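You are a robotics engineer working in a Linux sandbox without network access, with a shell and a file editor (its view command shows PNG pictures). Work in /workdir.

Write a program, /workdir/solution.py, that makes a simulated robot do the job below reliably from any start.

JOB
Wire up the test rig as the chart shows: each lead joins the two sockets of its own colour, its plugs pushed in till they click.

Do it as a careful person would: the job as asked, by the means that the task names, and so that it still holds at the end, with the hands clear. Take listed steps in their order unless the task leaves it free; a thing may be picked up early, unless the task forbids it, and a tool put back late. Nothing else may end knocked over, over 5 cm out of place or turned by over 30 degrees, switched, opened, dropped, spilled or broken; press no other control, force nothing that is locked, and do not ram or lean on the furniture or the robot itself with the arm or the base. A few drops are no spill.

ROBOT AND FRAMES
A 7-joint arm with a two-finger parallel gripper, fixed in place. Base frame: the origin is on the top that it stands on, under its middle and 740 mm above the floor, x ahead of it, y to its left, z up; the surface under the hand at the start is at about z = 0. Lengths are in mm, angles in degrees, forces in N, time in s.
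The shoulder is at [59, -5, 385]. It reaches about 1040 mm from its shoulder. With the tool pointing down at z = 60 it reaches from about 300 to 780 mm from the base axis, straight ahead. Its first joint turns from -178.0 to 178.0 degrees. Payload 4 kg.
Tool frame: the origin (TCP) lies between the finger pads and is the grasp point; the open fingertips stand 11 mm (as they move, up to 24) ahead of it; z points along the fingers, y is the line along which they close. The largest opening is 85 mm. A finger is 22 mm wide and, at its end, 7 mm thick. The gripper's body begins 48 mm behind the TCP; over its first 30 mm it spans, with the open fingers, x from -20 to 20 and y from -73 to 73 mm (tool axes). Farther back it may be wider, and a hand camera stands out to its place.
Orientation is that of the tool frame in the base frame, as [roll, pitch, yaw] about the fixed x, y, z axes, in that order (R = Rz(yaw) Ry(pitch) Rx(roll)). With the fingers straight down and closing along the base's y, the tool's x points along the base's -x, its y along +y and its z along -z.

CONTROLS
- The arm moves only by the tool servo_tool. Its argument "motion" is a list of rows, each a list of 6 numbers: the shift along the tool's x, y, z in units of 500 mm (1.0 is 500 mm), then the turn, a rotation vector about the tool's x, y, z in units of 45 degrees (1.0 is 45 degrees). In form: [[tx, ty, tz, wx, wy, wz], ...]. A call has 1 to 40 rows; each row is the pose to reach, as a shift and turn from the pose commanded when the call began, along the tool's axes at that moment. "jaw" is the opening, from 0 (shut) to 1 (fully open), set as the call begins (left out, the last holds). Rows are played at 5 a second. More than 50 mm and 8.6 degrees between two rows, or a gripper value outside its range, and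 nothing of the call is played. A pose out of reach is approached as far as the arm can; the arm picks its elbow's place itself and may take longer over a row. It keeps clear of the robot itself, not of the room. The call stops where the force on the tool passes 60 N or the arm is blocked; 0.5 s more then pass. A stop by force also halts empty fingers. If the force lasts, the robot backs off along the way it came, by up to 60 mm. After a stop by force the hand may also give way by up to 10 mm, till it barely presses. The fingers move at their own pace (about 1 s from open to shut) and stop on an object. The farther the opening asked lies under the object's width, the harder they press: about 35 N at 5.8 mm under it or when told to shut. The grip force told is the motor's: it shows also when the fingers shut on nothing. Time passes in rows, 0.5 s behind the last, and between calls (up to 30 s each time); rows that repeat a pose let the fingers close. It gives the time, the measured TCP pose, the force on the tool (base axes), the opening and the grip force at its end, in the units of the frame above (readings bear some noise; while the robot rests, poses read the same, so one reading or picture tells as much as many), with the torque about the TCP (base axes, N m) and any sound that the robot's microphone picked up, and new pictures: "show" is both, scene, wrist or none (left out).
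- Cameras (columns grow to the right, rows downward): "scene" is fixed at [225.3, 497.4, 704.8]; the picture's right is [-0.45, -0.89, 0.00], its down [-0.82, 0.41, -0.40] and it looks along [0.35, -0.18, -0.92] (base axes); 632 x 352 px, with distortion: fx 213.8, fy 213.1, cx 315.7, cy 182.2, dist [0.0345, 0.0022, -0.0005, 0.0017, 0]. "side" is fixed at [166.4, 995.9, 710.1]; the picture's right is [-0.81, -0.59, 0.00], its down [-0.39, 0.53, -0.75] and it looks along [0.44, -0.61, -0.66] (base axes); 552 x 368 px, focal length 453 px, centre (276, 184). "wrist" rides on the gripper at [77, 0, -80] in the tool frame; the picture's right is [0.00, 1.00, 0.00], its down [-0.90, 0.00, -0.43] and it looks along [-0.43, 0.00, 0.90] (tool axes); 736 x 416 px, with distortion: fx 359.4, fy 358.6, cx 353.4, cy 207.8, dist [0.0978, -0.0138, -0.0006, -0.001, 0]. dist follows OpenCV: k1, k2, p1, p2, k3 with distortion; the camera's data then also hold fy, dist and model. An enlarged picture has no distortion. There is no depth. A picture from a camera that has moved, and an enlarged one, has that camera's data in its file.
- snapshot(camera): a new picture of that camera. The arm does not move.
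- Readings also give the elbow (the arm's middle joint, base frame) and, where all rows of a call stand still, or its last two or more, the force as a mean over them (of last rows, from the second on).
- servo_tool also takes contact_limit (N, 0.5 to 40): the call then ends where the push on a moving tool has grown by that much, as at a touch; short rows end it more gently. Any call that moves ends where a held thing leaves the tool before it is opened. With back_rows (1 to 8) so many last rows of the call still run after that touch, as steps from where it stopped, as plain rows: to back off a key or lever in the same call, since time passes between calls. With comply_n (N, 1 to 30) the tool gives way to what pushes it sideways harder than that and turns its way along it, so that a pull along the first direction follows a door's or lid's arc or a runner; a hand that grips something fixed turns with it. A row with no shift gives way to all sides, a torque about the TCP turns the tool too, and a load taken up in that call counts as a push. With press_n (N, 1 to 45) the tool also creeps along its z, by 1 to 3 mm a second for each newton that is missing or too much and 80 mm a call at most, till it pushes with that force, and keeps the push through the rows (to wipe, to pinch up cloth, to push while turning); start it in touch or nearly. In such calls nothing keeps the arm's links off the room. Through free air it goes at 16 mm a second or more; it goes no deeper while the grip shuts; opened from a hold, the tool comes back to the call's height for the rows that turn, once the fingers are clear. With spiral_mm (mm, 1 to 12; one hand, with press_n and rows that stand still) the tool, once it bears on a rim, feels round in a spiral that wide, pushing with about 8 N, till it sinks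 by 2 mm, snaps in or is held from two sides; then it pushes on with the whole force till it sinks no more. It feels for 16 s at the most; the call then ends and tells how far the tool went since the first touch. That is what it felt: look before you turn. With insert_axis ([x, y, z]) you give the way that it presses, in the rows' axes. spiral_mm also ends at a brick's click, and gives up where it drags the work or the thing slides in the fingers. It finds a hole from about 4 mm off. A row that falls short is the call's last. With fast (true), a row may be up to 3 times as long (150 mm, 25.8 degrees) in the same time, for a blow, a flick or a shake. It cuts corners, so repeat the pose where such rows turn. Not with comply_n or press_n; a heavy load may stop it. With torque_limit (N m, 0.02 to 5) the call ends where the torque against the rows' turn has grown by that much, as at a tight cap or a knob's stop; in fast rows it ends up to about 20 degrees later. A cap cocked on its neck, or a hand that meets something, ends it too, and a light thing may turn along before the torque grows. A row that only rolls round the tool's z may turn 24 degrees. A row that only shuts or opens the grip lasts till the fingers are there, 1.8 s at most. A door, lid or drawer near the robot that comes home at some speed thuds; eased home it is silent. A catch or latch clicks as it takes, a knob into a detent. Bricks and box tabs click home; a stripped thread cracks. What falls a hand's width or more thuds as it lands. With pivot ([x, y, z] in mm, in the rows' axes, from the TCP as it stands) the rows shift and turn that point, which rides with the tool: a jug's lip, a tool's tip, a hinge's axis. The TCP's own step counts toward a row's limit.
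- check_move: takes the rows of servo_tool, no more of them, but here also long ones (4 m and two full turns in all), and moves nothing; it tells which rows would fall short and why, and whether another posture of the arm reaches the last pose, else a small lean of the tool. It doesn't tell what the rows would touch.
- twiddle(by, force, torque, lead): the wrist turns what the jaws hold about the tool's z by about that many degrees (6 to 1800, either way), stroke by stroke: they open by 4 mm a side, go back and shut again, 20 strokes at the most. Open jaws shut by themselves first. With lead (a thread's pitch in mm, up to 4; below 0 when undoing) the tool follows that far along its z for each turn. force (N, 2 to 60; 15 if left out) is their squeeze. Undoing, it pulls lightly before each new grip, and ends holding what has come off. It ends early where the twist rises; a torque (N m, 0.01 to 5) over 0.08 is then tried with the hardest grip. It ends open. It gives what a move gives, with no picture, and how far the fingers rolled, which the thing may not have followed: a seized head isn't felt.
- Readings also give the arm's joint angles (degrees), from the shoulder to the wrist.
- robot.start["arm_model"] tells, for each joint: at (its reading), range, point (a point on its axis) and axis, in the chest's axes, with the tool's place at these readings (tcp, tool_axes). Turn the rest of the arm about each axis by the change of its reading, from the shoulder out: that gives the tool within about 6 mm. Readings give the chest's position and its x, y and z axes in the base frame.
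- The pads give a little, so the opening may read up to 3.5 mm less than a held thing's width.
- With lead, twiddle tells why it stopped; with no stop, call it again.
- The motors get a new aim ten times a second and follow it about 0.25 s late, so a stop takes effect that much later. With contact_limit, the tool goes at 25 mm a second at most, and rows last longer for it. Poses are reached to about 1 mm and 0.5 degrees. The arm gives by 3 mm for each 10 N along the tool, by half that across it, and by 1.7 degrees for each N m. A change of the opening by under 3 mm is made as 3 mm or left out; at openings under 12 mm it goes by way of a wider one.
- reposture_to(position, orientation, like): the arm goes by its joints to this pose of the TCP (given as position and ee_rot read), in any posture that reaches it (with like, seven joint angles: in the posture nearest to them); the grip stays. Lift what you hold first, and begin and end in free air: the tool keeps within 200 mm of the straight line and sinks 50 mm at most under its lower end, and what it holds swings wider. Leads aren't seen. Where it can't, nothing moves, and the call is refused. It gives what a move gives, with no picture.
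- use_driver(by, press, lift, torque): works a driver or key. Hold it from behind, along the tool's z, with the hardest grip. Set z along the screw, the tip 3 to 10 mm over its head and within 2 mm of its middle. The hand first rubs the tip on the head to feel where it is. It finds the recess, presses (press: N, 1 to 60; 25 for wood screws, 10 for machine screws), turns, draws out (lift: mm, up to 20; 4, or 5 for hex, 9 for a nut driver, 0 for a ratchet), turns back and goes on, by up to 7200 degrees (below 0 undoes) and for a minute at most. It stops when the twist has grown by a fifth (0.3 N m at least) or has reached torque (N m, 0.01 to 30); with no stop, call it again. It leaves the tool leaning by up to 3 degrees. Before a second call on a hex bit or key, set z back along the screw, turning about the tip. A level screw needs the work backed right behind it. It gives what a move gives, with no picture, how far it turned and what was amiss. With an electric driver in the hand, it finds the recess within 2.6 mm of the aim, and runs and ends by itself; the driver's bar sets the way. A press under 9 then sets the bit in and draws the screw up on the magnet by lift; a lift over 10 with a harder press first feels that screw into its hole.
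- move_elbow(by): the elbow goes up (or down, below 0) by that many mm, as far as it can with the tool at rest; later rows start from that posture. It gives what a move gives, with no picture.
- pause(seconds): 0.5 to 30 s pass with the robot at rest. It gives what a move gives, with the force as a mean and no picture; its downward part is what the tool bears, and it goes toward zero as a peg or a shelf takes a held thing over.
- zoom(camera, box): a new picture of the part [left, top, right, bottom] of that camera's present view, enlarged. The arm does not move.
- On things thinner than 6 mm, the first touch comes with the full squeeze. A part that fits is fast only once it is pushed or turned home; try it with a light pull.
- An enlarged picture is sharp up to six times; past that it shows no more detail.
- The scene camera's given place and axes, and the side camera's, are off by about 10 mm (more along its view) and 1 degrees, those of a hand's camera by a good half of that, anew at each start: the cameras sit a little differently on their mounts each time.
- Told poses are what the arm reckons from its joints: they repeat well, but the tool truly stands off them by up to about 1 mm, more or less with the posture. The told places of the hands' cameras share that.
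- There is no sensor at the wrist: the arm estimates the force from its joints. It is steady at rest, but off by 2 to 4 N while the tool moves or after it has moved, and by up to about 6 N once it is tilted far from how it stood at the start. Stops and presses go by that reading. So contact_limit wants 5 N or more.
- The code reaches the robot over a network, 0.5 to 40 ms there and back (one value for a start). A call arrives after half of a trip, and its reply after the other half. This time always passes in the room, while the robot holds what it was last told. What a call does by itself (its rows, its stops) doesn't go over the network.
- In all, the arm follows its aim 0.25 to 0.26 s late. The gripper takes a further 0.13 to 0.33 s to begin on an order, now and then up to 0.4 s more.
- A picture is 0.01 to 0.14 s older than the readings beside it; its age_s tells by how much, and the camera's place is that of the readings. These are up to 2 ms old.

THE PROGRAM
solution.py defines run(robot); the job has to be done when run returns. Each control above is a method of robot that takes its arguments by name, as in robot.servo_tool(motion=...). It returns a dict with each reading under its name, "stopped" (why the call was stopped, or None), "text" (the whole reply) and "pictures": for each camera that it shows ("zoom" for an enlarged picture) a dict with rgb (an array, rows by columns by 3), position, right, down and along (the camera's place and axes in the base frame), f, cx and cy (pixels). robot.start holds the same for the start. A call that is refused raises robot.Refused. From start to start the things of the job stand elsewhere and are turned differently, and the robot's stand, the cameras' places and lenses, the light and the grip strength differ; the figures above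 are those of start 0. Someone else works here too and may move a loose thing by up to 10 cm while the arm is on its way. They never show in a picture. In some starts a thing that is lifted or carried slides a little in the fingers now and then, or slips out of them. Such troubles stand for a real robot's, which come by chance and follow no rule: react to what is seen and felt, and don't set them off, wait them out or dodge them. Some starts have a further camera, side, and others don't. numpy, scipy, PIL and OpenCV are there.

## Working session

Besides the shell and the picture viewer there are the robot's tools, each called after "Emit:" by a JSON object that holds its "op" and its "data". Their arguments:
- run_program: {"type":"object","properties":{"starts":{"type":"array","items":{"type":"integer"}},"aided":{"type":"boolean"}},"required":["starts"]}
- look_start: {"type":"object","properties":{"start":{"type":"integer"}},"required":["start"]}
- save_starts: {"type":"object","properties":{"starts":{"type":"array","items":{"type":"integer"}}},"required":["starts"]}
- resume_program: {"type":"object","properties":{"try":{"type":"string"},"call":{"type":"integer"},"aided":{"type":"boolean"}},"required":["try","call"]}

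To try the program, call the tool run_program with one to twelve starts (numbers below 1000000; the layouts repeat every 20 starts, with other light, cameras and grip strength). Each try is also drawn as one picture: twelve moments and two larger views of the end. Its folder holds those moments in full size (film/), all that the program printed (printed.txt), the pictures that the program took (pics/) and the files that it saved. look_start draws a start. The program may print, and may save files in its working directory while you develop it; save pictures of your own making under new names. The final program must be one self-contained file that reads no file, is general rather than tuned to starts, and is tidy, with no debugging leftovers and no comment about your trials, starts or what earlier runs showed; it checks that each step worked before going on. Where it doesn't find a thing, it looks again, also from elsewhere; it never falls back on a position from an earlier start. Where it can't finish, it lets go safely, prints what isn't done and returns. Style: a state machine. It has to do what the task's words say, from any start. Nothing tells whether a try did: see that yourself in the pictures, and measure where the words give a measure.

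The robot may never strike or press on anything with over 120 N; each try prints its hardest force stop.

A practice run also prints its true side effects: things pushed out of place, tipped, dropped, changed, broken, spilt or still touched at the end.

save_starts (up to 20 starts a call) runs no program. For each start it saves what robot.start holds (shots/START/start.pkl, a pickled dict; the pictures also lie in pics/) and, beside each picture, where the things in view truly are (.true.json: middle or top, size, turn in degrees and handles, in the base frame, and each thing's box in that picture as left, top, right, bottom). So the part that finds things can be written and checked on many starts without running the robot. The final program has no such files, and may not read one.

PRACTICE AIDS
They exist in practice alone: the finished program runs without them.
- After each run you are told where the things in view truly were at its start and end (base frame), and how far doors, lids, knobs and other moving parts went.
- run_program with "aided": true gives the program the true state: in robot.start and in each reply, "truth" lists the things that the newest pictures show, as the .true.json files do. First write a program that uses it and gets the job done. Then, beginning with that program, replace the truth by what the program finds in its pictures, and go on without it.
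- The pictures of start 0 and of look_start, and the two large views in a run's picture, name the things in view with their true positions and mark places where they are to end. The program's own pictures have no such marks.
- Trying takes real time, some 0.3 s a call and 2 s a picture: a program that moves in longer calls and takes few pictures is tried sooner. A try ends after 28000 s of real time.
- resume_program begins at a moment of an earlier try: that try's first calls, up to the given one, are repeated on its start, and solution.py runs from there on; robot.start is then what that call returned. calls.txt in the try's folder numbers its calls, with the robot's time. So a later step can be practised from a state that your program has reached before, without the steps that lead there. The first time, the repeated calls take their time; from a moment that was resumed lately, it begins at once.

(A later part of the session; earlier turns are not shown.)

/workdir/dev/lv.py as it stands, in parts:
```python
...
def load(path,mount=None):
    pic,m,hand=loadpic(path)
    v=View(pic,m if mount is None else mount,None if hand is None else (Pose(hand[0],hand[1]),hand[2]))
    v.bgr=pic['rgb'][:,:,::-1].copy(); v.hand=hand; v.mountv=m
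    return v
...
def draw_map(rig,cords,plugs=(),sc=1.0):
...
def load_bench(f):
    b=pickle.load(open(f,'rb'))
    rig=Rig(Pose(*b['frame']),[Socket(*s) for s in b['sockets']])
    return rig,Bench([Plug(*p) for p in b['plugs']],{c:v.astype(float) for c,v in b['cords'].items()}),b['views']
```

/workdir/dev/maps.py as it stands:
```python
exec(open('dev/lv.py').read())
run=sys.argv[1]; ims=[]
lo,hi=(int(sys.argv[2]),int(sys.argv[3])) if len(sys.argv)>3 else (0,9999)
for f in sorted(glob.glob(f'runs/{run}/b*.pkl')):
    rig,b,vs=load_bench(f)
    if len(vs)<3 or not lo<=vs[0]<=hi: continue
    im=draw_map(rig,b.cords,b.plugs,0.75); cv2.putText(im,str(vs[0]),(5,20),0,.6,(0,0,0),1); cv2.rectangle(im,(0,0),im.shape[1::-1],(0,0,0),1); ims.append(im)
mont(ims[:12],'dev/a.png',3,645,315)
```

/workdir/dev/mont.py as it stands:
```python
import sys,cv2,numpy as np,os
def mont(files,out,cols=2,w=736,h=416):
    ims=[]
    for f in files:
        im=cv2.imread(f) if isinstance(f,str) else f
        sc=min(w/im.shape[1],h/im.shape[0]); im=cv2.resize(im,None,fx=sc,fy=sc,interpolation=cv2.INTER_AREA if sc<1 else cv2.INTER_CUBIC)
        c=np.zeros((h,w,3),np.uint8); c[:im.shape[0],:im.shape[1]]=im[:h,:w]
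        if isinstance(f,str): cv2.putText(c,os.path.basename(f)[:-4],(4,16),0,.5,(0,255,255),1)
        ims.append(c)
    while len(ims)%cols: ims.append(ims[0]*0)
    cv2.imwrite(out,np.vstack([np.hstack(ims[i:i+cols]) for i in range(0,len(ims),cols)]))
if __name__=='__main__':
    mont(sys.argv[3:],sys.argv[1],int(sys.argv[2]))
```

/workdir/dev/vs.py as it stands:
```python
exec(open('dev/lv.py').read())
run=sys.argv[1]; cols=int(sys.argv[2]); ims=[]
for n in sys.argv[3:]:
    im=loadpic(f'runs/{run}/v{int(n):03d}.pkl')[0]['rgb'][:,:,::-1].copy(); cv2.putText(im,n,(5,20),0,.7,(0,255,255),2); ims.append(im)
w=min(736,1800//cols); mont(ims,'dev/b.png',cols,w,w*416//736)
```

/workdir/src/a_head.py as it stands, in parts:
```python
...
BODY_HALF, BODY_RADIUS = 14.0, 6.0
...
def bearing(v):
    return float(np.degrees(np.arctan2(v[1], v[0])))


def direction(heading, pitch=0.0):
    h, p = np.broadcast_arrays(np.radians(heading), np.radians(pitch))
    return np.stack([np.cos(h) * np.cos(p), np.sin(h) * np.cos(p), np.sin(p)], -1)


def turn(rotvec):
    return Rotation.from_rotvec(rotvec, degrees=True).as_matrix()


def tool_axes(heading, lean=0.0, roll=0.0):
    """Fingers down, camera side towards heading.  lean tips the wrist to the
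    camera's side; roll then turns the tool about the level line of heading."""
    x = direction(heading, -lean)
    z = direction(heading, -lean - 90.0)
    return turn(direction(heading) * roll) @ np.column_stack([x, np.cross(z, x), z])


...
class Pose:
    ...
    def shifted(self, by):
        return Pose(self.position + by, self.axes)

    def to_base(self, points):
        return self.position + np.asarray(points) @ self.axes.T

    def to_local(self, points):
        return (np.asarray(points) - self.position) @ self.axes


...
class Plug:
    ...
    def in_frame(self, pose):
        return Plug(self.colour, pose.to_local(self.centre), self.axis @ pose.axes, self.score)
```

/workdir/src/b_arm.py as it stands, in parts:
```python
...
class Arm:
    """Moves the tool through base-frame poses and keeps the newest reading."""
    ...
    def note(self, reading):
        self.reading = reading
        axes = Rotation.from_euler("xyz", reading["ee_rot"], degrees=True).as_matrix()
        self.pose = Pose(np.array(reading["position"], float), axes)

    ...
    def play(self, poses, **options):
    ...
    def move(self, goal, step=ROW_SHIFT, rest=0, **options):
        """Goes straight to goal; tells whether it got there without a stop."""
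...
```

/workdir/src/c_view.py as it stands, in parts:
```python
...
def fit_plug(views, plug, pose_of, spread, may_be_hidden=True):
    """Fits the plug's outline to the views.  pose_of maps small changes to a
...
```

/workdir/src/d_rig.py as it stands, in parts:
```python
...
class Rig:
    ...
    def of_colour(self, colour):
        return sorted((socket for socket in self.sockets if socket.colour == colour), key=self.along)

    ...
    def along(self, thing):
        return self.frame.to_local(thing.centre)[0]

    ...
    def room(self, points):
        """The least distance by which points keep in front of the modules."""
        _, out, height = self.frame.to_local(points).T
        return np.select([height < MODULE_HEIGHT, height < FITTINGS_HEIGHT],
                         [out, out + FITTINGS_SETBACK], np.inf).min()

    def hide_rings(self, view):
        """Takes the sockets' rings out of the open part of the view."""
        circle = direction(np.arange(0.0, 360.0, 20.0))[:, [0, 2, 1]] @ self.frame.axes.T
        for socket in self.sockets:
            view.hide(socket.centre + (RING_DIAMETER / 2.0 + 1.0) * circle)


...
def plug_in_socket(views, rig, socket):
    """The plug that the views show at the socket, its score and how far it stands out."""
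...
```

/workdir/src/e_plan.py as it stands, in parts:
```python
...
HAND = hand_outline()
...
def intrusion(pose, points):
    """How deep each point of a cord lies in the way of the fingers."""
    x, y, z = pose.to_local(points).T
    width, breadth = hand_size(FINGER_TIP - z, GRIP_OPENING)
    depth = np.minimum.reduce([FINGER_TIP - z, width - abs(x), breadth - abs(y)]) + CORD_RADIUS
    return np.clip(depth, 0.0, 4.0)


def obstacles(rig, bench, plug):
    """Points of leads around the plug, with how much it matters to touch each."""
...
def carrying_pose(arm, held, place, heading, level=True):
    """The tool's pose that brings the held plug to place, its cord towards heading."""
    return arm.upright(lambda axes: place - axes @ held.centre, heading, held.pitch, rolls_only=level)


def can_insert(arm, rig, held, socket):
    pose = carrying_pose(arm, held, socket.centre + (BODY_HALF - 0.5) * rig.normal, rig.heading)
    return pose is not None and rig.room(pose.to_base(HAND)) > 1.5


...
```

View /workdir/runs/008_start1/film.png

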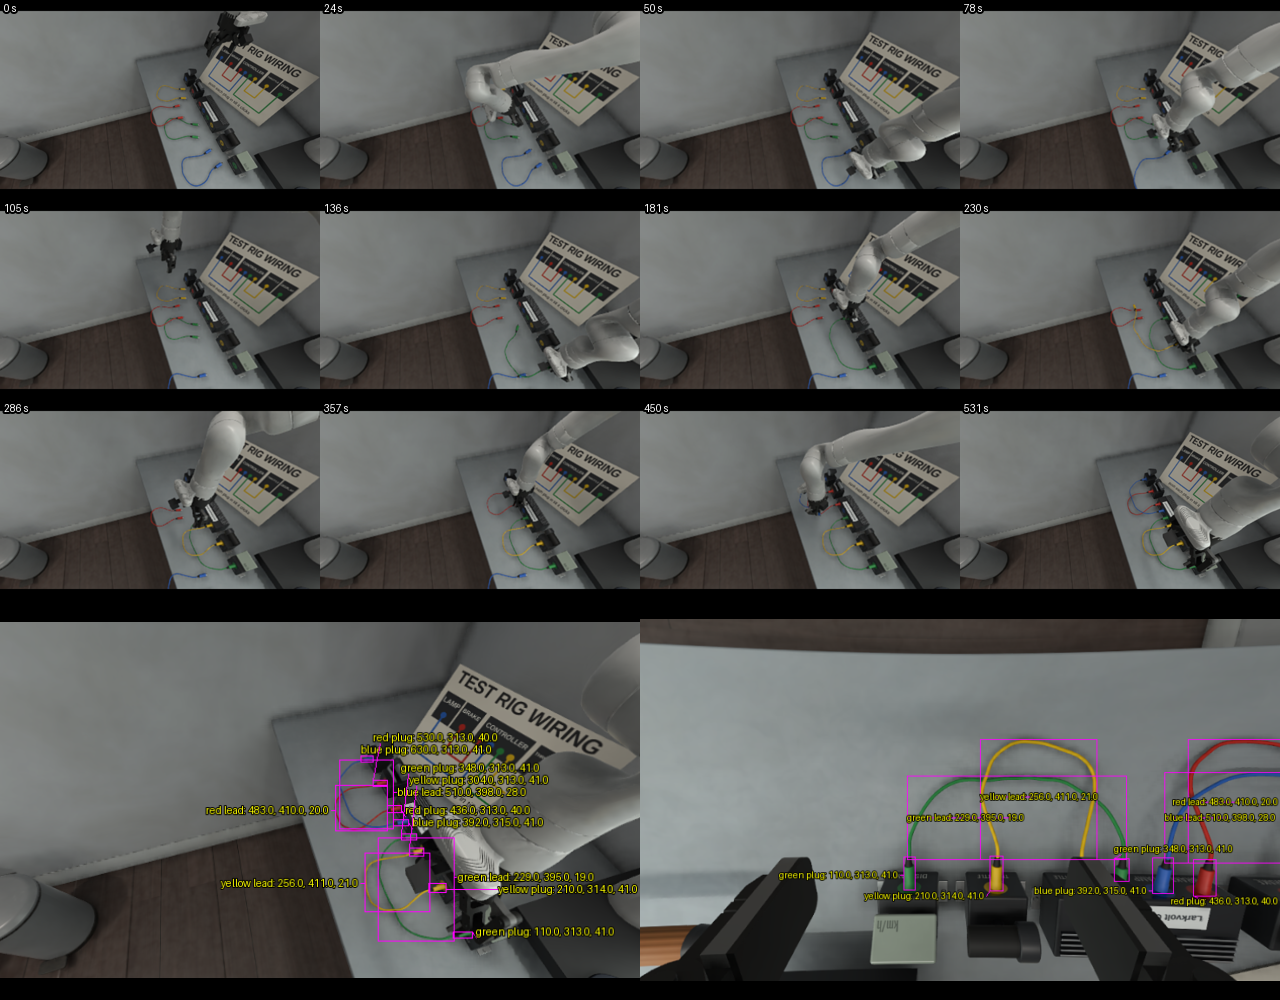

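```bash
cd /workdir && python3 dev/vs.py 008_start1 2 99 100 105 106 111 112 && grep -n "" runs/008_start1/calls.txt | sed -n '305,312p;325,332p' | cut -c1-250
```

```text
305:305 459.4 s servo_tool
306:306 462.4 s servo_tool
307:307 466.2 s servo_tool
308:308 467.5 s servo_tool
309:309 468.4 s servo_tool
310:310 469.1 s servo_tool
311:311 471.1 s servo_tool
312:312 471.1 s snapshot
325:325 485.8 s servo_tool
326:326 487.1 s servo_tool
327:327 487.8 s servo_tool
328:328 490.6 s servo_tool
329:329 492.0 s servo_tool
330:330 493.1 s servo_tool
331:331 494.0 s servo_tool
332:332 494.9 s servo_tool
```

View /workdir/dev/b.png

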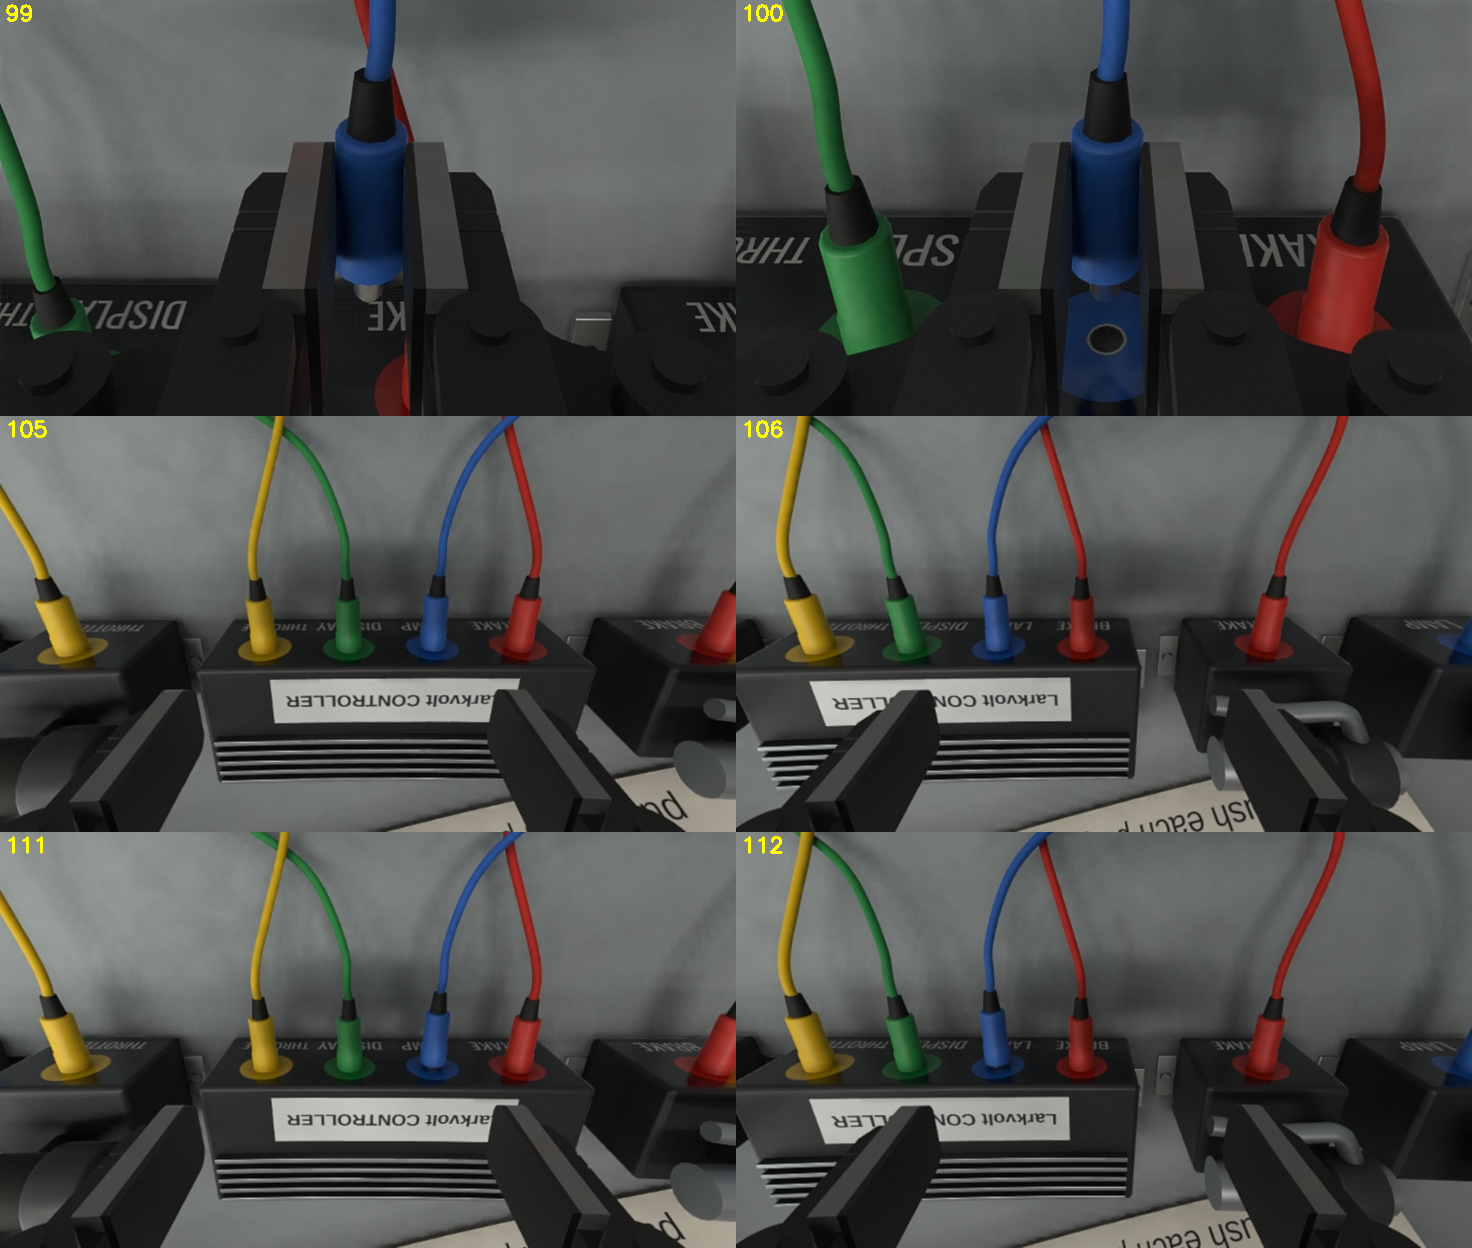

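View /workdir/dev/a.png

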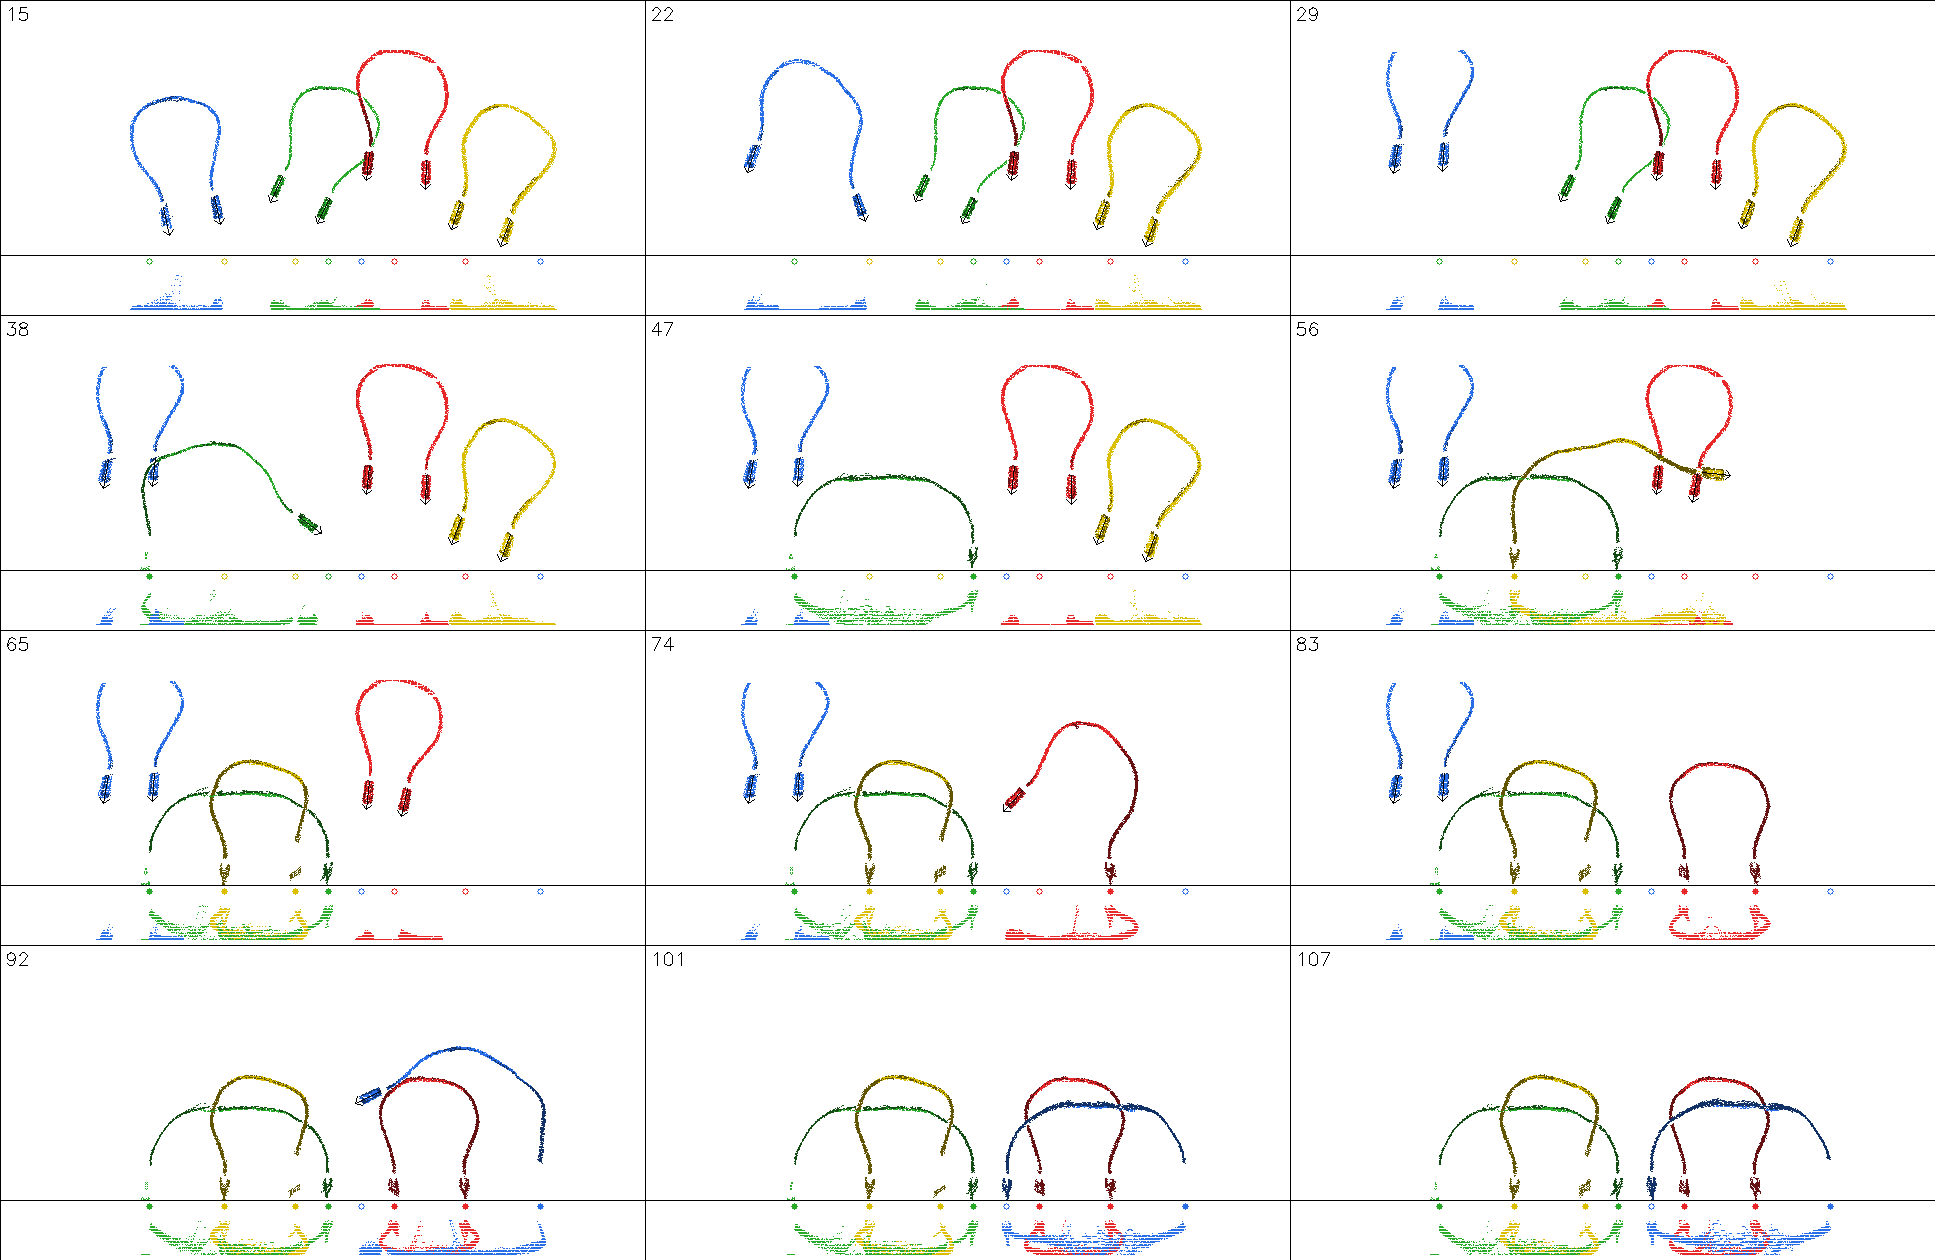

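```bash
cd /workdir && cat src/a_head.py src/b_arm.py > solution.py && cat >> solution.py <<'EOF'

def run(robot):
    arm=Arm.__new__(Arm); arm.robot=robot; arm.note(robot.start); arm.aim=arm.pose
    def step(dy):
        arm.play([arm.aim.shifted(np.array([0,dy,0.]))]*3)
        r=arm.reading
        s=robot.snapshot(camera='wrist')
        T=s['truth']['things'] if isinstance(s['truth'],dict) else s['truth']
        t=min((t for t in T if t['name']=='green plug'),key=lambda t:np.linalg.norm(np.array(t['centre'])-arm.pose.position))
        print(f"{arm.aim.position[1]:.1f} {r['position'][1]} p{r['ee_rot'][1]} F{r['contact_force'][1]} {r.get('heard') or ''} {t['centre'][1:]}")
    for k in range(14): step(1.5)
    for k in range(18): step(-1.5)
EOF
```

```text
(no output)
```

Emit:
{"op": "resume_program", "data": {"try": "008_start1", "call": 100, "aided": true}}

```text
start 1: the program ran to its end; ended at 176 s after 64 calls; force stops 0; side effects: rig green lead b is still touched; picture: runs/009_start1/film.png
truly, at the start (base frame, mm): blue lead middle [144.0, 453.0, 3.0]; blue plug middle [199.0, 364.0, 6.0], turned -167.0 degrees; blue plug middle [132.0, 349.0, 6.0], turned -167.0 degrees; red lead middle [447.0, 516.0, 4.0]; red plug middle [479.0, 411.0, 6.0], turned 178.0 degrees; red plug middle [401.0, 423.0, 9.0], turned 174.0 degrees; yellow lead middle [586.0, 439.0, 3.0]; yellow plug middle [586.0, 334.0, 6.0], turned 161.0 degrees; yellow plug middle [520.0, 356.0, 6.0], turned 161.0 degrees; green lead middle [354.0, 467.0, 3.0]; green plug middle [344.0, 362.0, 6.0], turned 155.0 degrees; green plug middle [281.0, 392.0, 6.0], turned 155.0 degrees; wiring chart middle [472.0, 41.0, 133.0], turned -160.0 degrees
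truly, at the end (base frame, mm): blue lead middle [94.0, 532.0, 2.0]; blue plug middle [116.0, 434.0, 6.0], turned 176.0 degrees; blue plug middle [52.0, 431.0, 6.0], turned 170.0 degrees; red lead middle [447.0, 516.0, 2.0]; red plug middle [479.0, 411.0, 6.0], turned 179.0 degrees; red plug middle [401.0, 423.0, 6.0], turned 174.0 degrees; yellow lead middle [586.0, 439.0, 3.0]; yellow plug middle [586.0, 334.0, 6.0], turned 161.0 degrees; yellow plug middle [520.0, 356.0, 6.0], turned 161.0 degrees; green lead middle [182.0, 424.0, 14.0]; green plug middle [319.0, 361.0, 6.0], turned -125.0 degrees; green plug middle [110.0, 318.0, 42.0], turned -180.0 degrees; scrap tray middle [-310.0, 439.0, 15.0], turned 180.0 degrees; wiring chart middle [472.0, 41.0, 133.0], turned -160.0 degrees
318.5 317.0 p-4.0 F-2.0  [313.0, 41.0]
320.0 317.2 p-3.7 F-4.9  [313.0, 41.0]
321.5 317.2 p-3.6 F-6.3  [313.0, 41.0]
323.0 317.3 p-3.4 F-8.0  [314.0, 41.0]
324.5 318.7 p-3.3 F-9.4  [315.0, 41.0]
326.0 319.7 p-3.3 F-9.0  [316.0, 41.0]
327.5 326.6 p-4.2 F1.3 pop [323.0, 40.0]
329.0 327.9 p-4.2 F1.0  [324.0, 41.0]
330.5 329.6 p-4.2 F0.5  [326.0, 41.0]
332.0 331.5 p-4.2 F0.1  [328.0, 41.0]
333.5 332.4 p-4.2 F0.2  [329.0, 40.0]
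335.0 334.5 p-4.2 F0.1  [331.0, 41.0]
336.5 335.3 p-4.2 F0.1  [332.0, 41.0]
338.0 336.9 p-4.2 F0.2  [333.0, 41.0]
336.5 335.8 p-4.2 F-0.3  [332.0, 41.0]
335.0 334.5 p-4.2 F0.5  [331.0, 41.0]
333.5 332.9 p-4.2 F0.4  [329.0, 41.0]
332.0 331.2 p-4.2 F0.5  [328.0, 41.0]
330.5 329.7 p-4.2 F1.0  [326.0, 41.0]
329.0 328.5 p-4.2 F1.3  [325.0, 40.0]
327.5 326.8 p-4.2 F1.4  [323.0, 41.0]
326.0 325.8 p-4.3 F2.8  [322.0, 41.0]
324.5 325.0 p-4.4 F4.6  [322.0, 41.0]
323.0 324.3 p-4.6 F6.2  [321.0, 41.0]
321.5 324.0 p-4.7 F6.7  [320.0, 41.0]
320.0 323.4 p-4.8 F7.9  [320.0, 41.0]
318.5 323.1 p-5.0 F9.2  [320.0, 41.0]
317.0 322.3 p-5.0 F10.3  [319.0, 41.0]
315.5 321.9 p-5.2 F11.6  [318.0, 41.0]
314.0 321.4 p-5.4 F12.4  [318.0, 42.0]
312.5 321.0 p-5.7 F15.6  [318.0, 42.0]
311.0 320.9 p-5.8 F17.6  [318.0, 42.0]
```

```bash
cd /workdir && grep -v "seats\|bench" runs/008_start0/log.txt | cut -c1-250 | sed -n '1,200p' | awk '/TASK blue/{c++} c==1' | head -24; python3 dev/maps.py 008_start0
```

```text
     TASK blue[-170.8  146.8    6.4] h2 p1 sc1.00 -> 260
     plan_grip blue[-171.2  146.4    6.4] h2 p1 sc0.99 -> 260 cost 2.52 held [-7.7 -0.  23.8] lean 15 roll 0 ERR [-0.2 -0.   0.4] h-0 p0
     plan_grip blue[-171.2  146.3    6.4] h2 p1 sc1.00 -> 260 cost 2.56 held [-7.7  0.  23.8] lean 15 roll 0 ERR [-0.2 -0.2  0.4] h-0 p0
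     fit_held_plug v60 [-8.2  0.  23.7] p14.6 -> [-7.9 -0.7 23.7] p14.0 sc0.91 TRUE [-8.1 -0.5 23.9] p15
     hole_offset v61 0.0
     call 166 stop: stopped in row 12: LIMIT | heard None F[-1.8, 0.1, -0.7] w12.0 at [253.3  33.   61.2]
     after align: tip-socket [-0.5 -4.1  0.6] rot [161.5, 12.9, 86.1]
     call 167 stop: stopped in row 16: LIMIT | heard None F[-0.8, 0.1, -0.3] w12.0 at [252.1  29.8  63.3]
     after push: tip-socket [-0.8 -6.4  1.5] rot [161.3, 10.9, 87.2]
[back_off] call 167 t=252.9 v61 cpu 24
     fit_held_plug v62 [-7.9 -0.7 23.7] p14.0 -> [-7.6 -0.7 23.7] p15.0 sc0.86 TRUE [-7.6 -0.1 24.1] p16
     hole_offset v63 0.3
     call 176 stop: None | heard None F[-4.5, 7.6, -2.7] w12.4 at [251.7  29.1  69.1]
     after align: tip-socket [-0.4 -6.5  6.5] rot [159.3, 9.8, 86.7]
     after push: tip-socket [  4.1 -31.7  23.3] rot [158.5, 8.4, 87.3]
[choose] call 180 t=290.0 v63 cpu 24
     options -0.1 y164 | 1.9 y231 | 4.2 y164P[-45. 150.] | 8.2 r60P[-75. 165.] | 8.2 y164P[-75. 165.]
     TASK yellow[164.3 172.9   6.4] h-9 p1 sc1.00 -> -160
     plan_grip yellow[164.4 172.2   6.4] h-9 p1 sc0.99 -> -160 cost 2.08 held [-5.   0.  21.8] lean -1 roll 10 ERR [0.4 0.8 0.4] h0 p0
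     plan_grip yellow[163.8 172.2   6.4] h-8 p1 sc0.98 -> -160 cost 2.08 held [-5.   0.  21.8] lean -1 roll 10 ERR [-0.3  0.7  0.4] h1 p0
     fit_held_plug v71 [-4.7 -0.  21.7] p-1.3 -> [-5.1 -0.5 21.7] p-2.4 sc1.00 TRUE [-4.9 -0.4 20.9] p-1
     hole_offset v72 -0.05
     call 209 stop: stopped in row 11: LIMIT | heard None F[-0.1, 0.8, -1.1] w12.4 at [-159.9   23.6   61.8]
     after align: tip-socket [-0.4 -4.6  0.1] rot [-179.9, -2.5, 90.1]
```

View /workdir/dev/a.png

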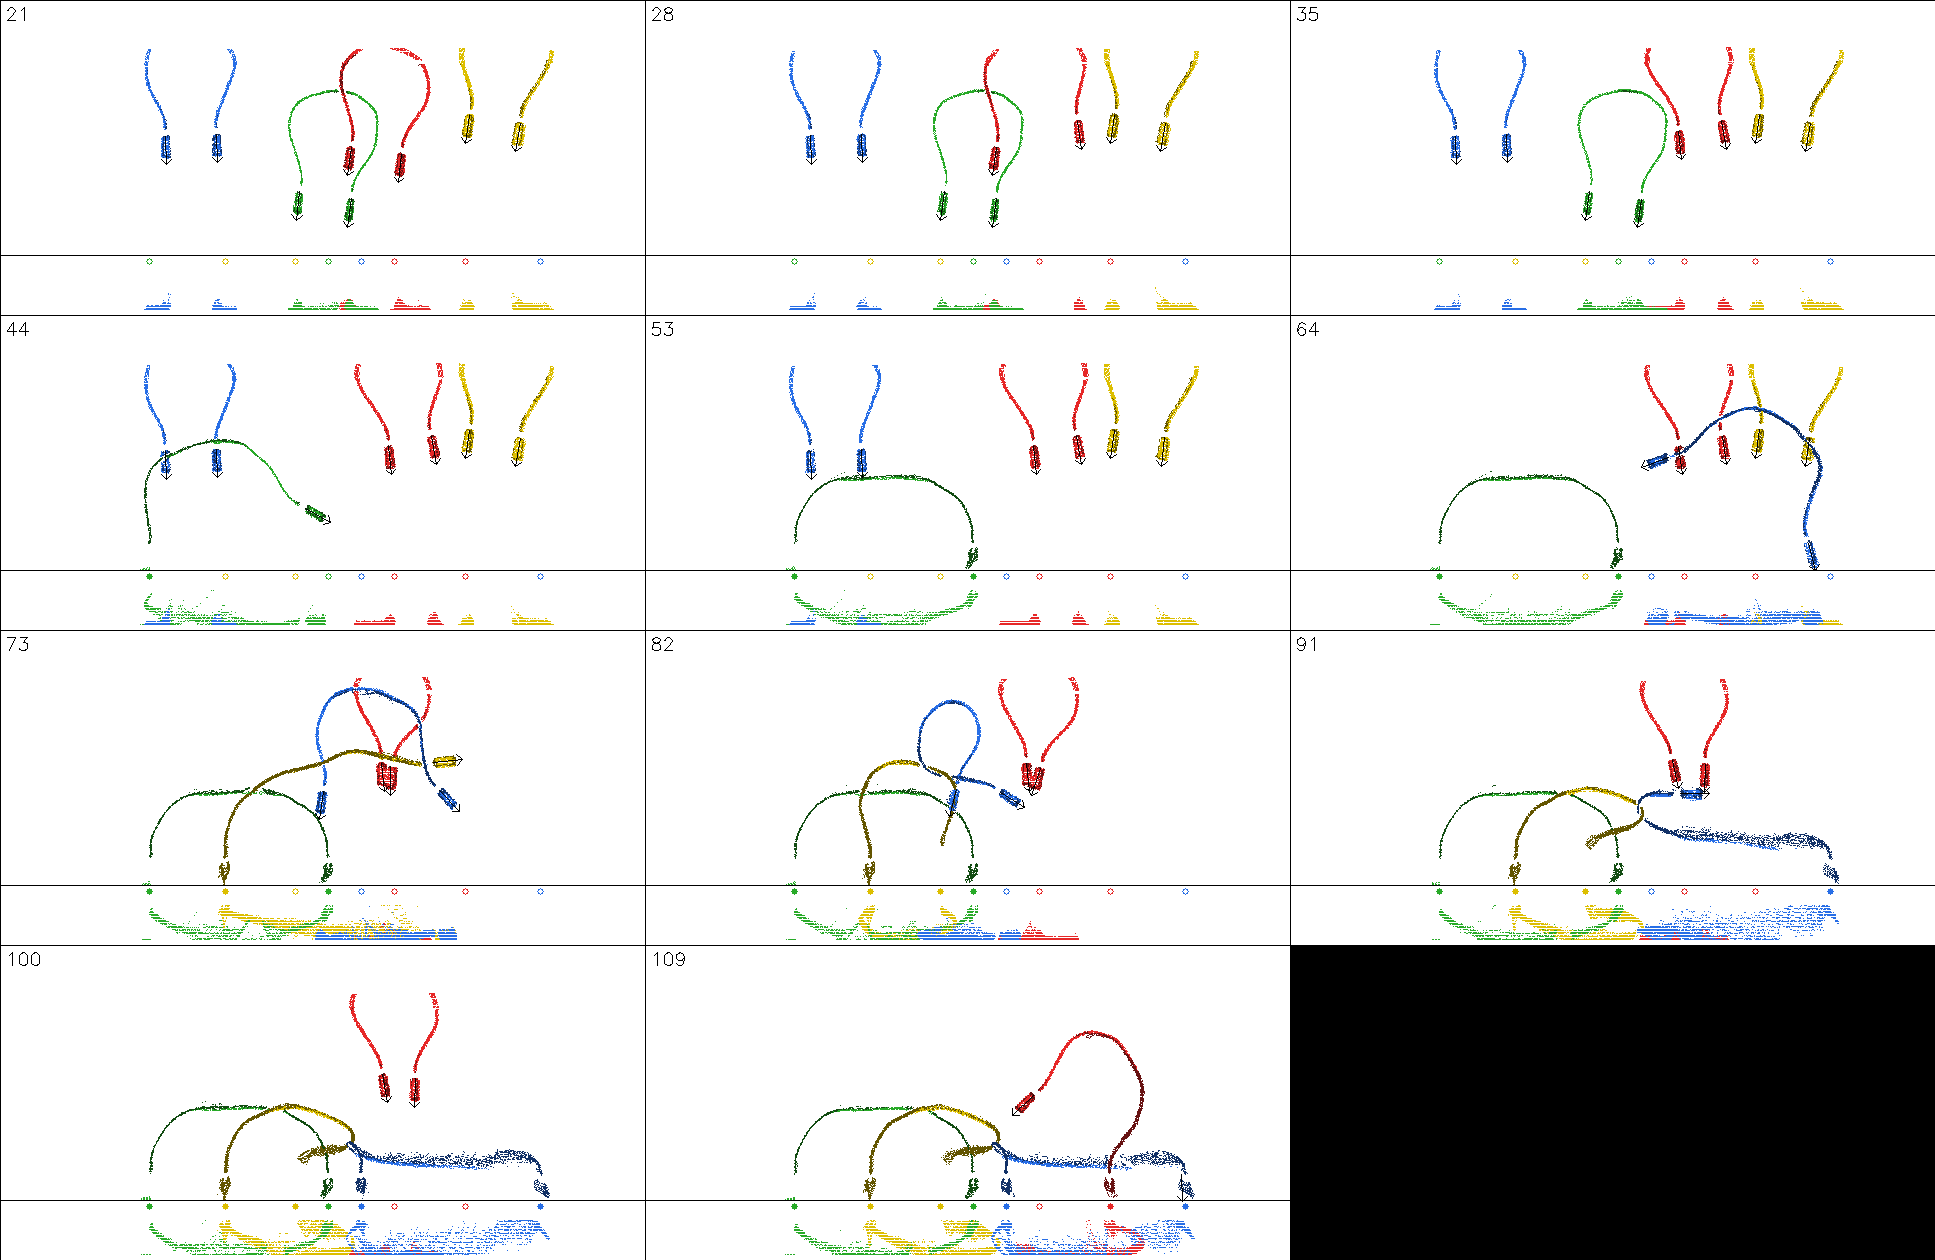

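```bash
cd /workdir && cat src/a_head.py src/b_arm.py > solution.py && cat >> solution.py <<'EOF'

def run(robot):
    arm=Arm.__new__(Arm); arm.robot=robot; arm.note(robot.start); arm.aim=arm.pose
    p0=arm.pose; tip=p0.to_base([-7.9-24*np.cos(np.radians(14)),-0.7,23.7+24*np.sin(np.radians(14))])
    for k_t,k_z in ((0,0),(0.13,0.0),(0.13,0.08),(0,0)):
        out=[]
        for d in np.arange(8,46,3.0):
            e=max(d-9,0)
            R=turn(np.array([-1.,0,0])*k_t*e)
            g=Pose(tip+R@(p0.position-tip)+[0,-d,-k_z*e],R@p0.axes)
            arm.play([g]*3); r=arm.reading
            out.append(f"{r['position'][1]}/{r['position'][2]}/p{r['ee_rot'][1]}/{np.round(r['contact_force']).astype(int)}{r.get('heard') or ''}")
            if r.get('heard') or r['contact_force'][1]>33: break
        print(k_t,k_z,' '.join(out[1:]))
        arm.move(p0.shifted(np.array([0,8.,0])),step=3.,rest=2); print(arm.reading.get('heard'),arm.reading['position'],arm.opening)
        arm.move(p0,rest=2)
EOF
```

```text
(no output)
```

Emit:
{"op": "resume_program", "data": {"try": "008_start0", "call": 165, "aided": true}}

```text
start 0: the program crashed; ended at 261 s after 13 calls; force stops 0; side effects: rig blue lead a is still touched; picture: runs/010_start0/film.png
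truly, at the start (base frame, mm): blue lead middle [262.0, 544.0, 1.0]; blue plug middle [299.0, 446.0, 6.0], turned -178.0 degrees; blue plug middle [231.0, 443.0, 6.0], turned -178.0 degrees; red lead middle [523.0, 522.0, 3.0]; red plug middle [544.0, 420.0, 6.0], turned 172.0 degrees; red plug middle [476.0, 428.0, 6.0], turned 172.0 degrees; yellow lead middle [684.0, 564.0, -2.0]; yellow plug middle [702.0, 461.0, 6.0], turned 171.0 degrees; yellow plug middle [634.0, 471.0, 6.0], turned 171.0 degrees; green lead middle [455.0, 463.0, 3.0]; green plug middle [476.0, 360.0, 6.0], turned 172.0 degrees; green plug middle [408.0, 369.0, 6.0], turned 172.0 degrees; wiring chart middle [442.0, 40.0, 133.0], turned 162.0 degrees
truly, at the end (base frame, mm): blue lead middle [648.0, 453.0, 25.0]; blue plug middle [728.0, 316.0, 43.0], turned 180.0 degrees; blue plug middle [481.0, 467.0, 8.0], turned 96.0 degrees; red lead middle [543.0, 554.0, -1.0]; red plug middle [588.0, 463.0, 6.0], turned -169.0 degrees; red plug middle [530.0, 450.0, 6.0], turned -175.0 degrees; yellow lead middle [684.0, 564.0, -2.0]; yellow plug middle [702.0, 461.0, 6.0], turned 171.0 degrees; yellow plug middle [634.0, 471.0, 6.0], turned 171.0 degrees; green lead middle [329.0, 396.0, 22.0]; green plug middle [448.0, 313.0, 41.0], turned -179.0 degrees; green plug middle [210.0, 313.0, 41.0], turned 180.0 degrees; wiring chart middle [442.0, 40.0, 133.0], turned 162.0 degrees
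0 0 334.5/60.7/p13.2/[0 5 0] 333.5/60.9/p13.0/[ 1  8 -1] 332.0/61.2/p12.7/[ 2 10 -2] 331.6/61.3/p12.6/[ 2 12 -1] 330.7/61.5/p12.3/[ 3 14 -2] 330.2/61.6/p11.9/[ 4 17 -4] 330.0/62.0/p11.7/[ 4 19 -4] 329.7/62.6/p11.5/[ 6 22 -5] 329.3/62.9/p11.2/[ 4 24 -4] 328.7/63.6/p10.9/[ 6 27 -5] 328.0/64.6/p10.8/[ 6 29 -4] 326.8/65.3/p10.6/[ 5 31 -4]
Traceback (most recent call last):
  File "solution.py", line 230, in run
    arm.move(p0.shifted(np.array([0,8.,0])),step=3.,rest=2); print(arm.reading.get('heard'),arm.reading['position'],arm.opening)
    ~~~~~~~~^^^^^^^^^^^^^^^^^^^^^^^^^^^^^^^^^^^^^^^^^^^^^^^
  File "solution.py", line 185, in move
    path = self.path_to(goal, step)
  File "solution.py", line 165, in path_to
    spin = self.wrist_roll(goal)[1]
           ~~~~~~~~~~~~~~~^^^^^^
  File "solution.py", line 146, in wrist_roll
    swing = wrap(bearing(pose.position - self.shoulder)
                                         ^^^^^^^^^^^^^
AttributeError: 'Arm' object has no attribute 'shoulder'
```

```bash
cd /workdir && cat dev/t12.py | head -20; ls runs/008_start0/b*.pkl | tr '\n' ' '; cat > dev/t13.py <<'EOF'
exec(open('dev/lv.py').read())
class R: pass
def arm_for(s):
    r=R(); r.start=pickle.load(open(f'shots/{s%20}/start.pkl','rb')); return Arm(r)
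arm=arm_for(0)
rig,b,vs=load_bench('runs/008_start0/b057.pkl')
p=min(b.plugs,key=lambda p:abs(rig.along(p)+171))
pts,w=obstacles(rig,b,p)
axes=tool_axes(bearing(-p.axis),0,0); pose=Pose(p.centre-5*p.axis-axes@(0,0,19.4),axes)
i=intrusion(pose,pts); print(i@w, np.round(rig.frame.to_local(pts[i>0]))[::5], can_insert(arm,rig,p.in_frame(pose),rig.of_colour('blue')[1]))
held=p.in_frame(pose); q=carrying_pose(arm,held,rig.of_colour('blue')[1].centre+13.5*rig.normal,rig.heading); print(Rotation.from_matrix(q.axes).as_euler('xyz',degrees=True),rig.room(q.to_base(HAND)))
cv2.imwrite('dev/a.png',draw_map(rig,b.cords,b.plugs,2.0))
EOF
python3 dev/t13.py; python3 dev/vs.py 008_start0 2 57 58
```

```text
exec(open('dev/lv.py').read())
np.set_printoptions(precision=1,suppress=True)
class R: pass
def arm_for(s):
    r=R(); r.start=pickle.load(open(f'shots/{s%20}/start.pkl','rb')); return Arm(r)
if __name__=='__main__':
  for s in (0,3,10,13,17,19):
    fs=sorted(glob.glob(f'runs/006_start{s}/v*.pkl'))
    sv=[load(f) for f in fs[-12:-3]]; rig,mount,_=calibrate(sv,rough_rig(sv))
    vs=[load(f,mount) for f in fs[-3:]]
    j=Job.__new__(Job); j.rig=rig; j.arm=arm_for(s); j.done=[]; j.bench=j.read_bench(vs)
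    t=time.time(); o=sorted(next_tasks(j.arm,rig,j.bench,lambda c:True),key=lambda x:x[0])
    print(s,mount,' '.join(f'{p.colour[0]}{rig.flat(p.centre).round()}' for p in sorted(j.bench.plugs,key=rig.along)))
    print('   ',[(round(c,1),t.plug.colour,round(rig.along(t.plug)),t.spot) for c,t in o[:4]],round(time.time()-t,2))
    t=time.time(); k=j.best_task(); print('   ',k.plug.colour,k.spot,round(time.time()-t,2)); t=time.time(); k=j.haul('green'); print('    haul',rig.flat(k.plug.centre),k.spot,round(time.time()-t,2))
runs/008_start0/b021.pkl runs/008_start0/b025.pkl runs/008_start0/b028.pkl runs/008_start0/b032.pkl runs/008_start0/b035.pkl runs/008_start0/b039.pkl runs/008_start0/b044.pkl runs/008_start0/b048.pkl runs/008_start0/b053.pkl runs/008_start0/b057.pkl runs/008_start0/b064.pkl runs/008_start0/b068.pkl runs/008_start0/b073.pkl runs/008_start0/b077.pkl runs/008_start0/b082.pkl runs/008_start0/b086.pkl runs/008_start0/b091.pkl runs/008_start0/b095.pkl runs/008_start0/b100.pkl runs/008_start0/b104.pkl runs/008_start0/b109.pkl runs/008_start0/b113.pkl 3.2402114633434786 [[-188.  144.   48.]
 [-153.  137.   34.]
 [-151.  141.   40.]
 [-149.  146.   48.]
 [-143.  142.   38.]
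 [-139.  137.   30.]] True
[173.99814876  -1.42050146  90.15077393] 4.201437542081318
```

View /workdir/dev/b.png

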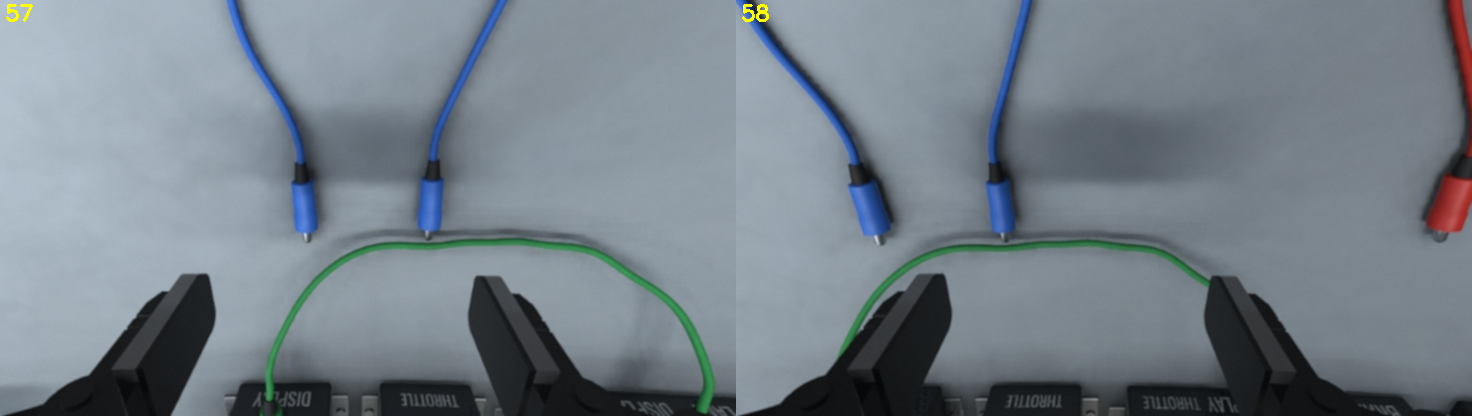

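```bash
cd /workdir && cat > dev/t14.py <<'EOF'
exec(open('dev/lv.py').read())
def seat(views,rig,socket):
    plug,gap=plug_in_socket(views,rig,socket)
    return plug,gap
def refine(views,rig,socket,plug,gap):
    def pose_of(c):
        axis=direction(rig.heading+180+c[1],c[2])
        return socket.centre-axis*(BODY_HALF+gap+c[0]),axis
    q=fit_plug(views,plug,pose_of,np.array([5.,3.,3.]))
    return q,np.linalg.norm(q.centre-socket.centre)-BODY_HALF
for run in ('008_start1','008_start0'):
  for f in sorted(glob.glob(f'runs/{run}/b*.pkl')):
    rig,b,vs=load_bench(f)
    if vs[0]<64: continue
    views=[load(f'runs/{run}/v{n:03d}.pkl') for n in vs]
    if len(vs)<3 and vs[0] not in (105,111): continue
    r=[(s,*seat(views,rig,s)) for s in sorted(rig.sockets,key=rig.along)]
    for v in views: rig.hide_rings(v)
    t=time.time();o=[]
    for s,p,g in r:
        if p.score>0.45:
            try: q,g2=refine(views,rig,s,p,g); o.append(f'{s.colour[0]}{g:.1f}>{g2:.1f}/{q.pitch:.0f}')
            except Exception as e: o.append('E')
    print(vs[0],' '.join(o),round(time.time()-t,1))
EOF
python3 dev/t14.py
```

```text
65 g-0.7>-0.7/0 y-0.8>-0.8/0 y-0.5>-0.5/0 g-0.5>-1.4/4 0.0
74 g-0.7>-0.7/0 y-0.2>-0.8/3 y0.0>0.0/0 g-0.6>-2.0/4 r-0.2>-1.0/3 0.0
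83 g-0.7>-0.7/0 y-0.6>-0.8/3 y1.0>1.0/0 g-0.6>-1.6/4 r-1.0>1.2/-3 r-0.9>-0.7/4 0.0
92 g-0.7>-0.7/0 y-0.7>-0.9/3 y0.0>0.0/0 g0.2>-1.5/3 r-0.7>1.5/-4 r-0.8>-0.6/4 b0.0>0.0/0 0.1
101 g-0.7>-0.7/0 y-0.7>-0.7/0 y0.5>0.5/0 g-0.2>-1.6/4 b4.0>0.2/5 r-1.0>0.3/-2 r-0.8>-1.0/4 b-0.5>-0.5/0 0.1
105 y2.0>-0.2/1 y2.7>0.3/1 g2.5>-0.1/1 b3.4>0.6/6 r3.0>0.5/1 r2.5>-0.2/5 0.2
107 g-0.7>-0.7/-0 y-1.0>-1.0/0 y-0.5>-0.5/0 g-0.6>-1.7/5 b5.0>4.6/-2 r-0.8>0.2/0 r-0.5>-0.8/4 b-0.6>-0.6/0 0.1
111 y2.0>-0.2/1 y1.7>0.5/-1 g2.3>0.2/-1 b3.9>3.7/-1 r2.3>0.9/-2 r2.0>0.2/0 0.2
64 g-0.7>-0.7/0 g0.0>-1.0/3 0.0
73 g-0.7>-0.7/0 y0.0>0.5/2 g0.0>-0.9/2 0.0
82 g-0.3>-0.3/0 y0.0>2.3/-4 y-1.0>-1.0/0 g0.1>-1.0/3 0.0
91 g-0.7>-0.7/0 y0.4>1.9/-3 y0.5>0.5/0 g0.1>-0.4/1 b-0.4>1.0/-2 0.1
100 g-0.4>-1.1/5 y0.3>3.0/-3 y0.0>0.0/0 g0.3>-1.1/4 b2.0>2.6/-4 b-0.6>0.0/1 0.1
109 g-0.7>-0.7/-0 y-0.4>-0.4/0 y0.5>0.5/0 g0.3>-0.4/0 b1.3>1.6/-4 r-1.0>1.8/-3 b-0.7>0.8/-1 0.1
```

```bash
cd /workdir && cat src/a_head.py src/b_arm.py > solution.py && cat >> solution.py <<'EOF'

def run(robot):
    arm=Arm.__new__(Arm); arm.robot=robot; arm.note(robot.start); arm.aim=arm.pose; arm.shoulder=np.array([0,0,385.])
    p0=arm.pose
    for k_t,k_z in ((0.11,0.05),(0.11,0.0),(0.2,0.08),(0,0)):
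        out=[]
        for d in np.arange(10,46,3.0):
            e=max(d-8,0)
            R=turn(np.array([-1.,0,0])*k_t*e)
            g=Pose(p0.position+[0,-d,-k_z*e],R@p0.axes)
            arm.play([g]*3); r=arm.reading
            out.append(f"{r['position'][1]}/{r['position'][2]}/p{r['ee_rot'][1]}/{np.round(r['contact_force']).astype(int)[1:]}{r.get('heard') or ''}")
            if r['contact_force'][1]>24: break
        print(k_t,k_z,' '.join(out))
        arm.move(p0.shifted(np.array([0,8.,0])),step=3.,rest=2); print(arm.reading.get('heard'),arm.reading['position'],arm.opening)
        arm.move(p0,rest=2)
EOF
```

```text
(no output)
```

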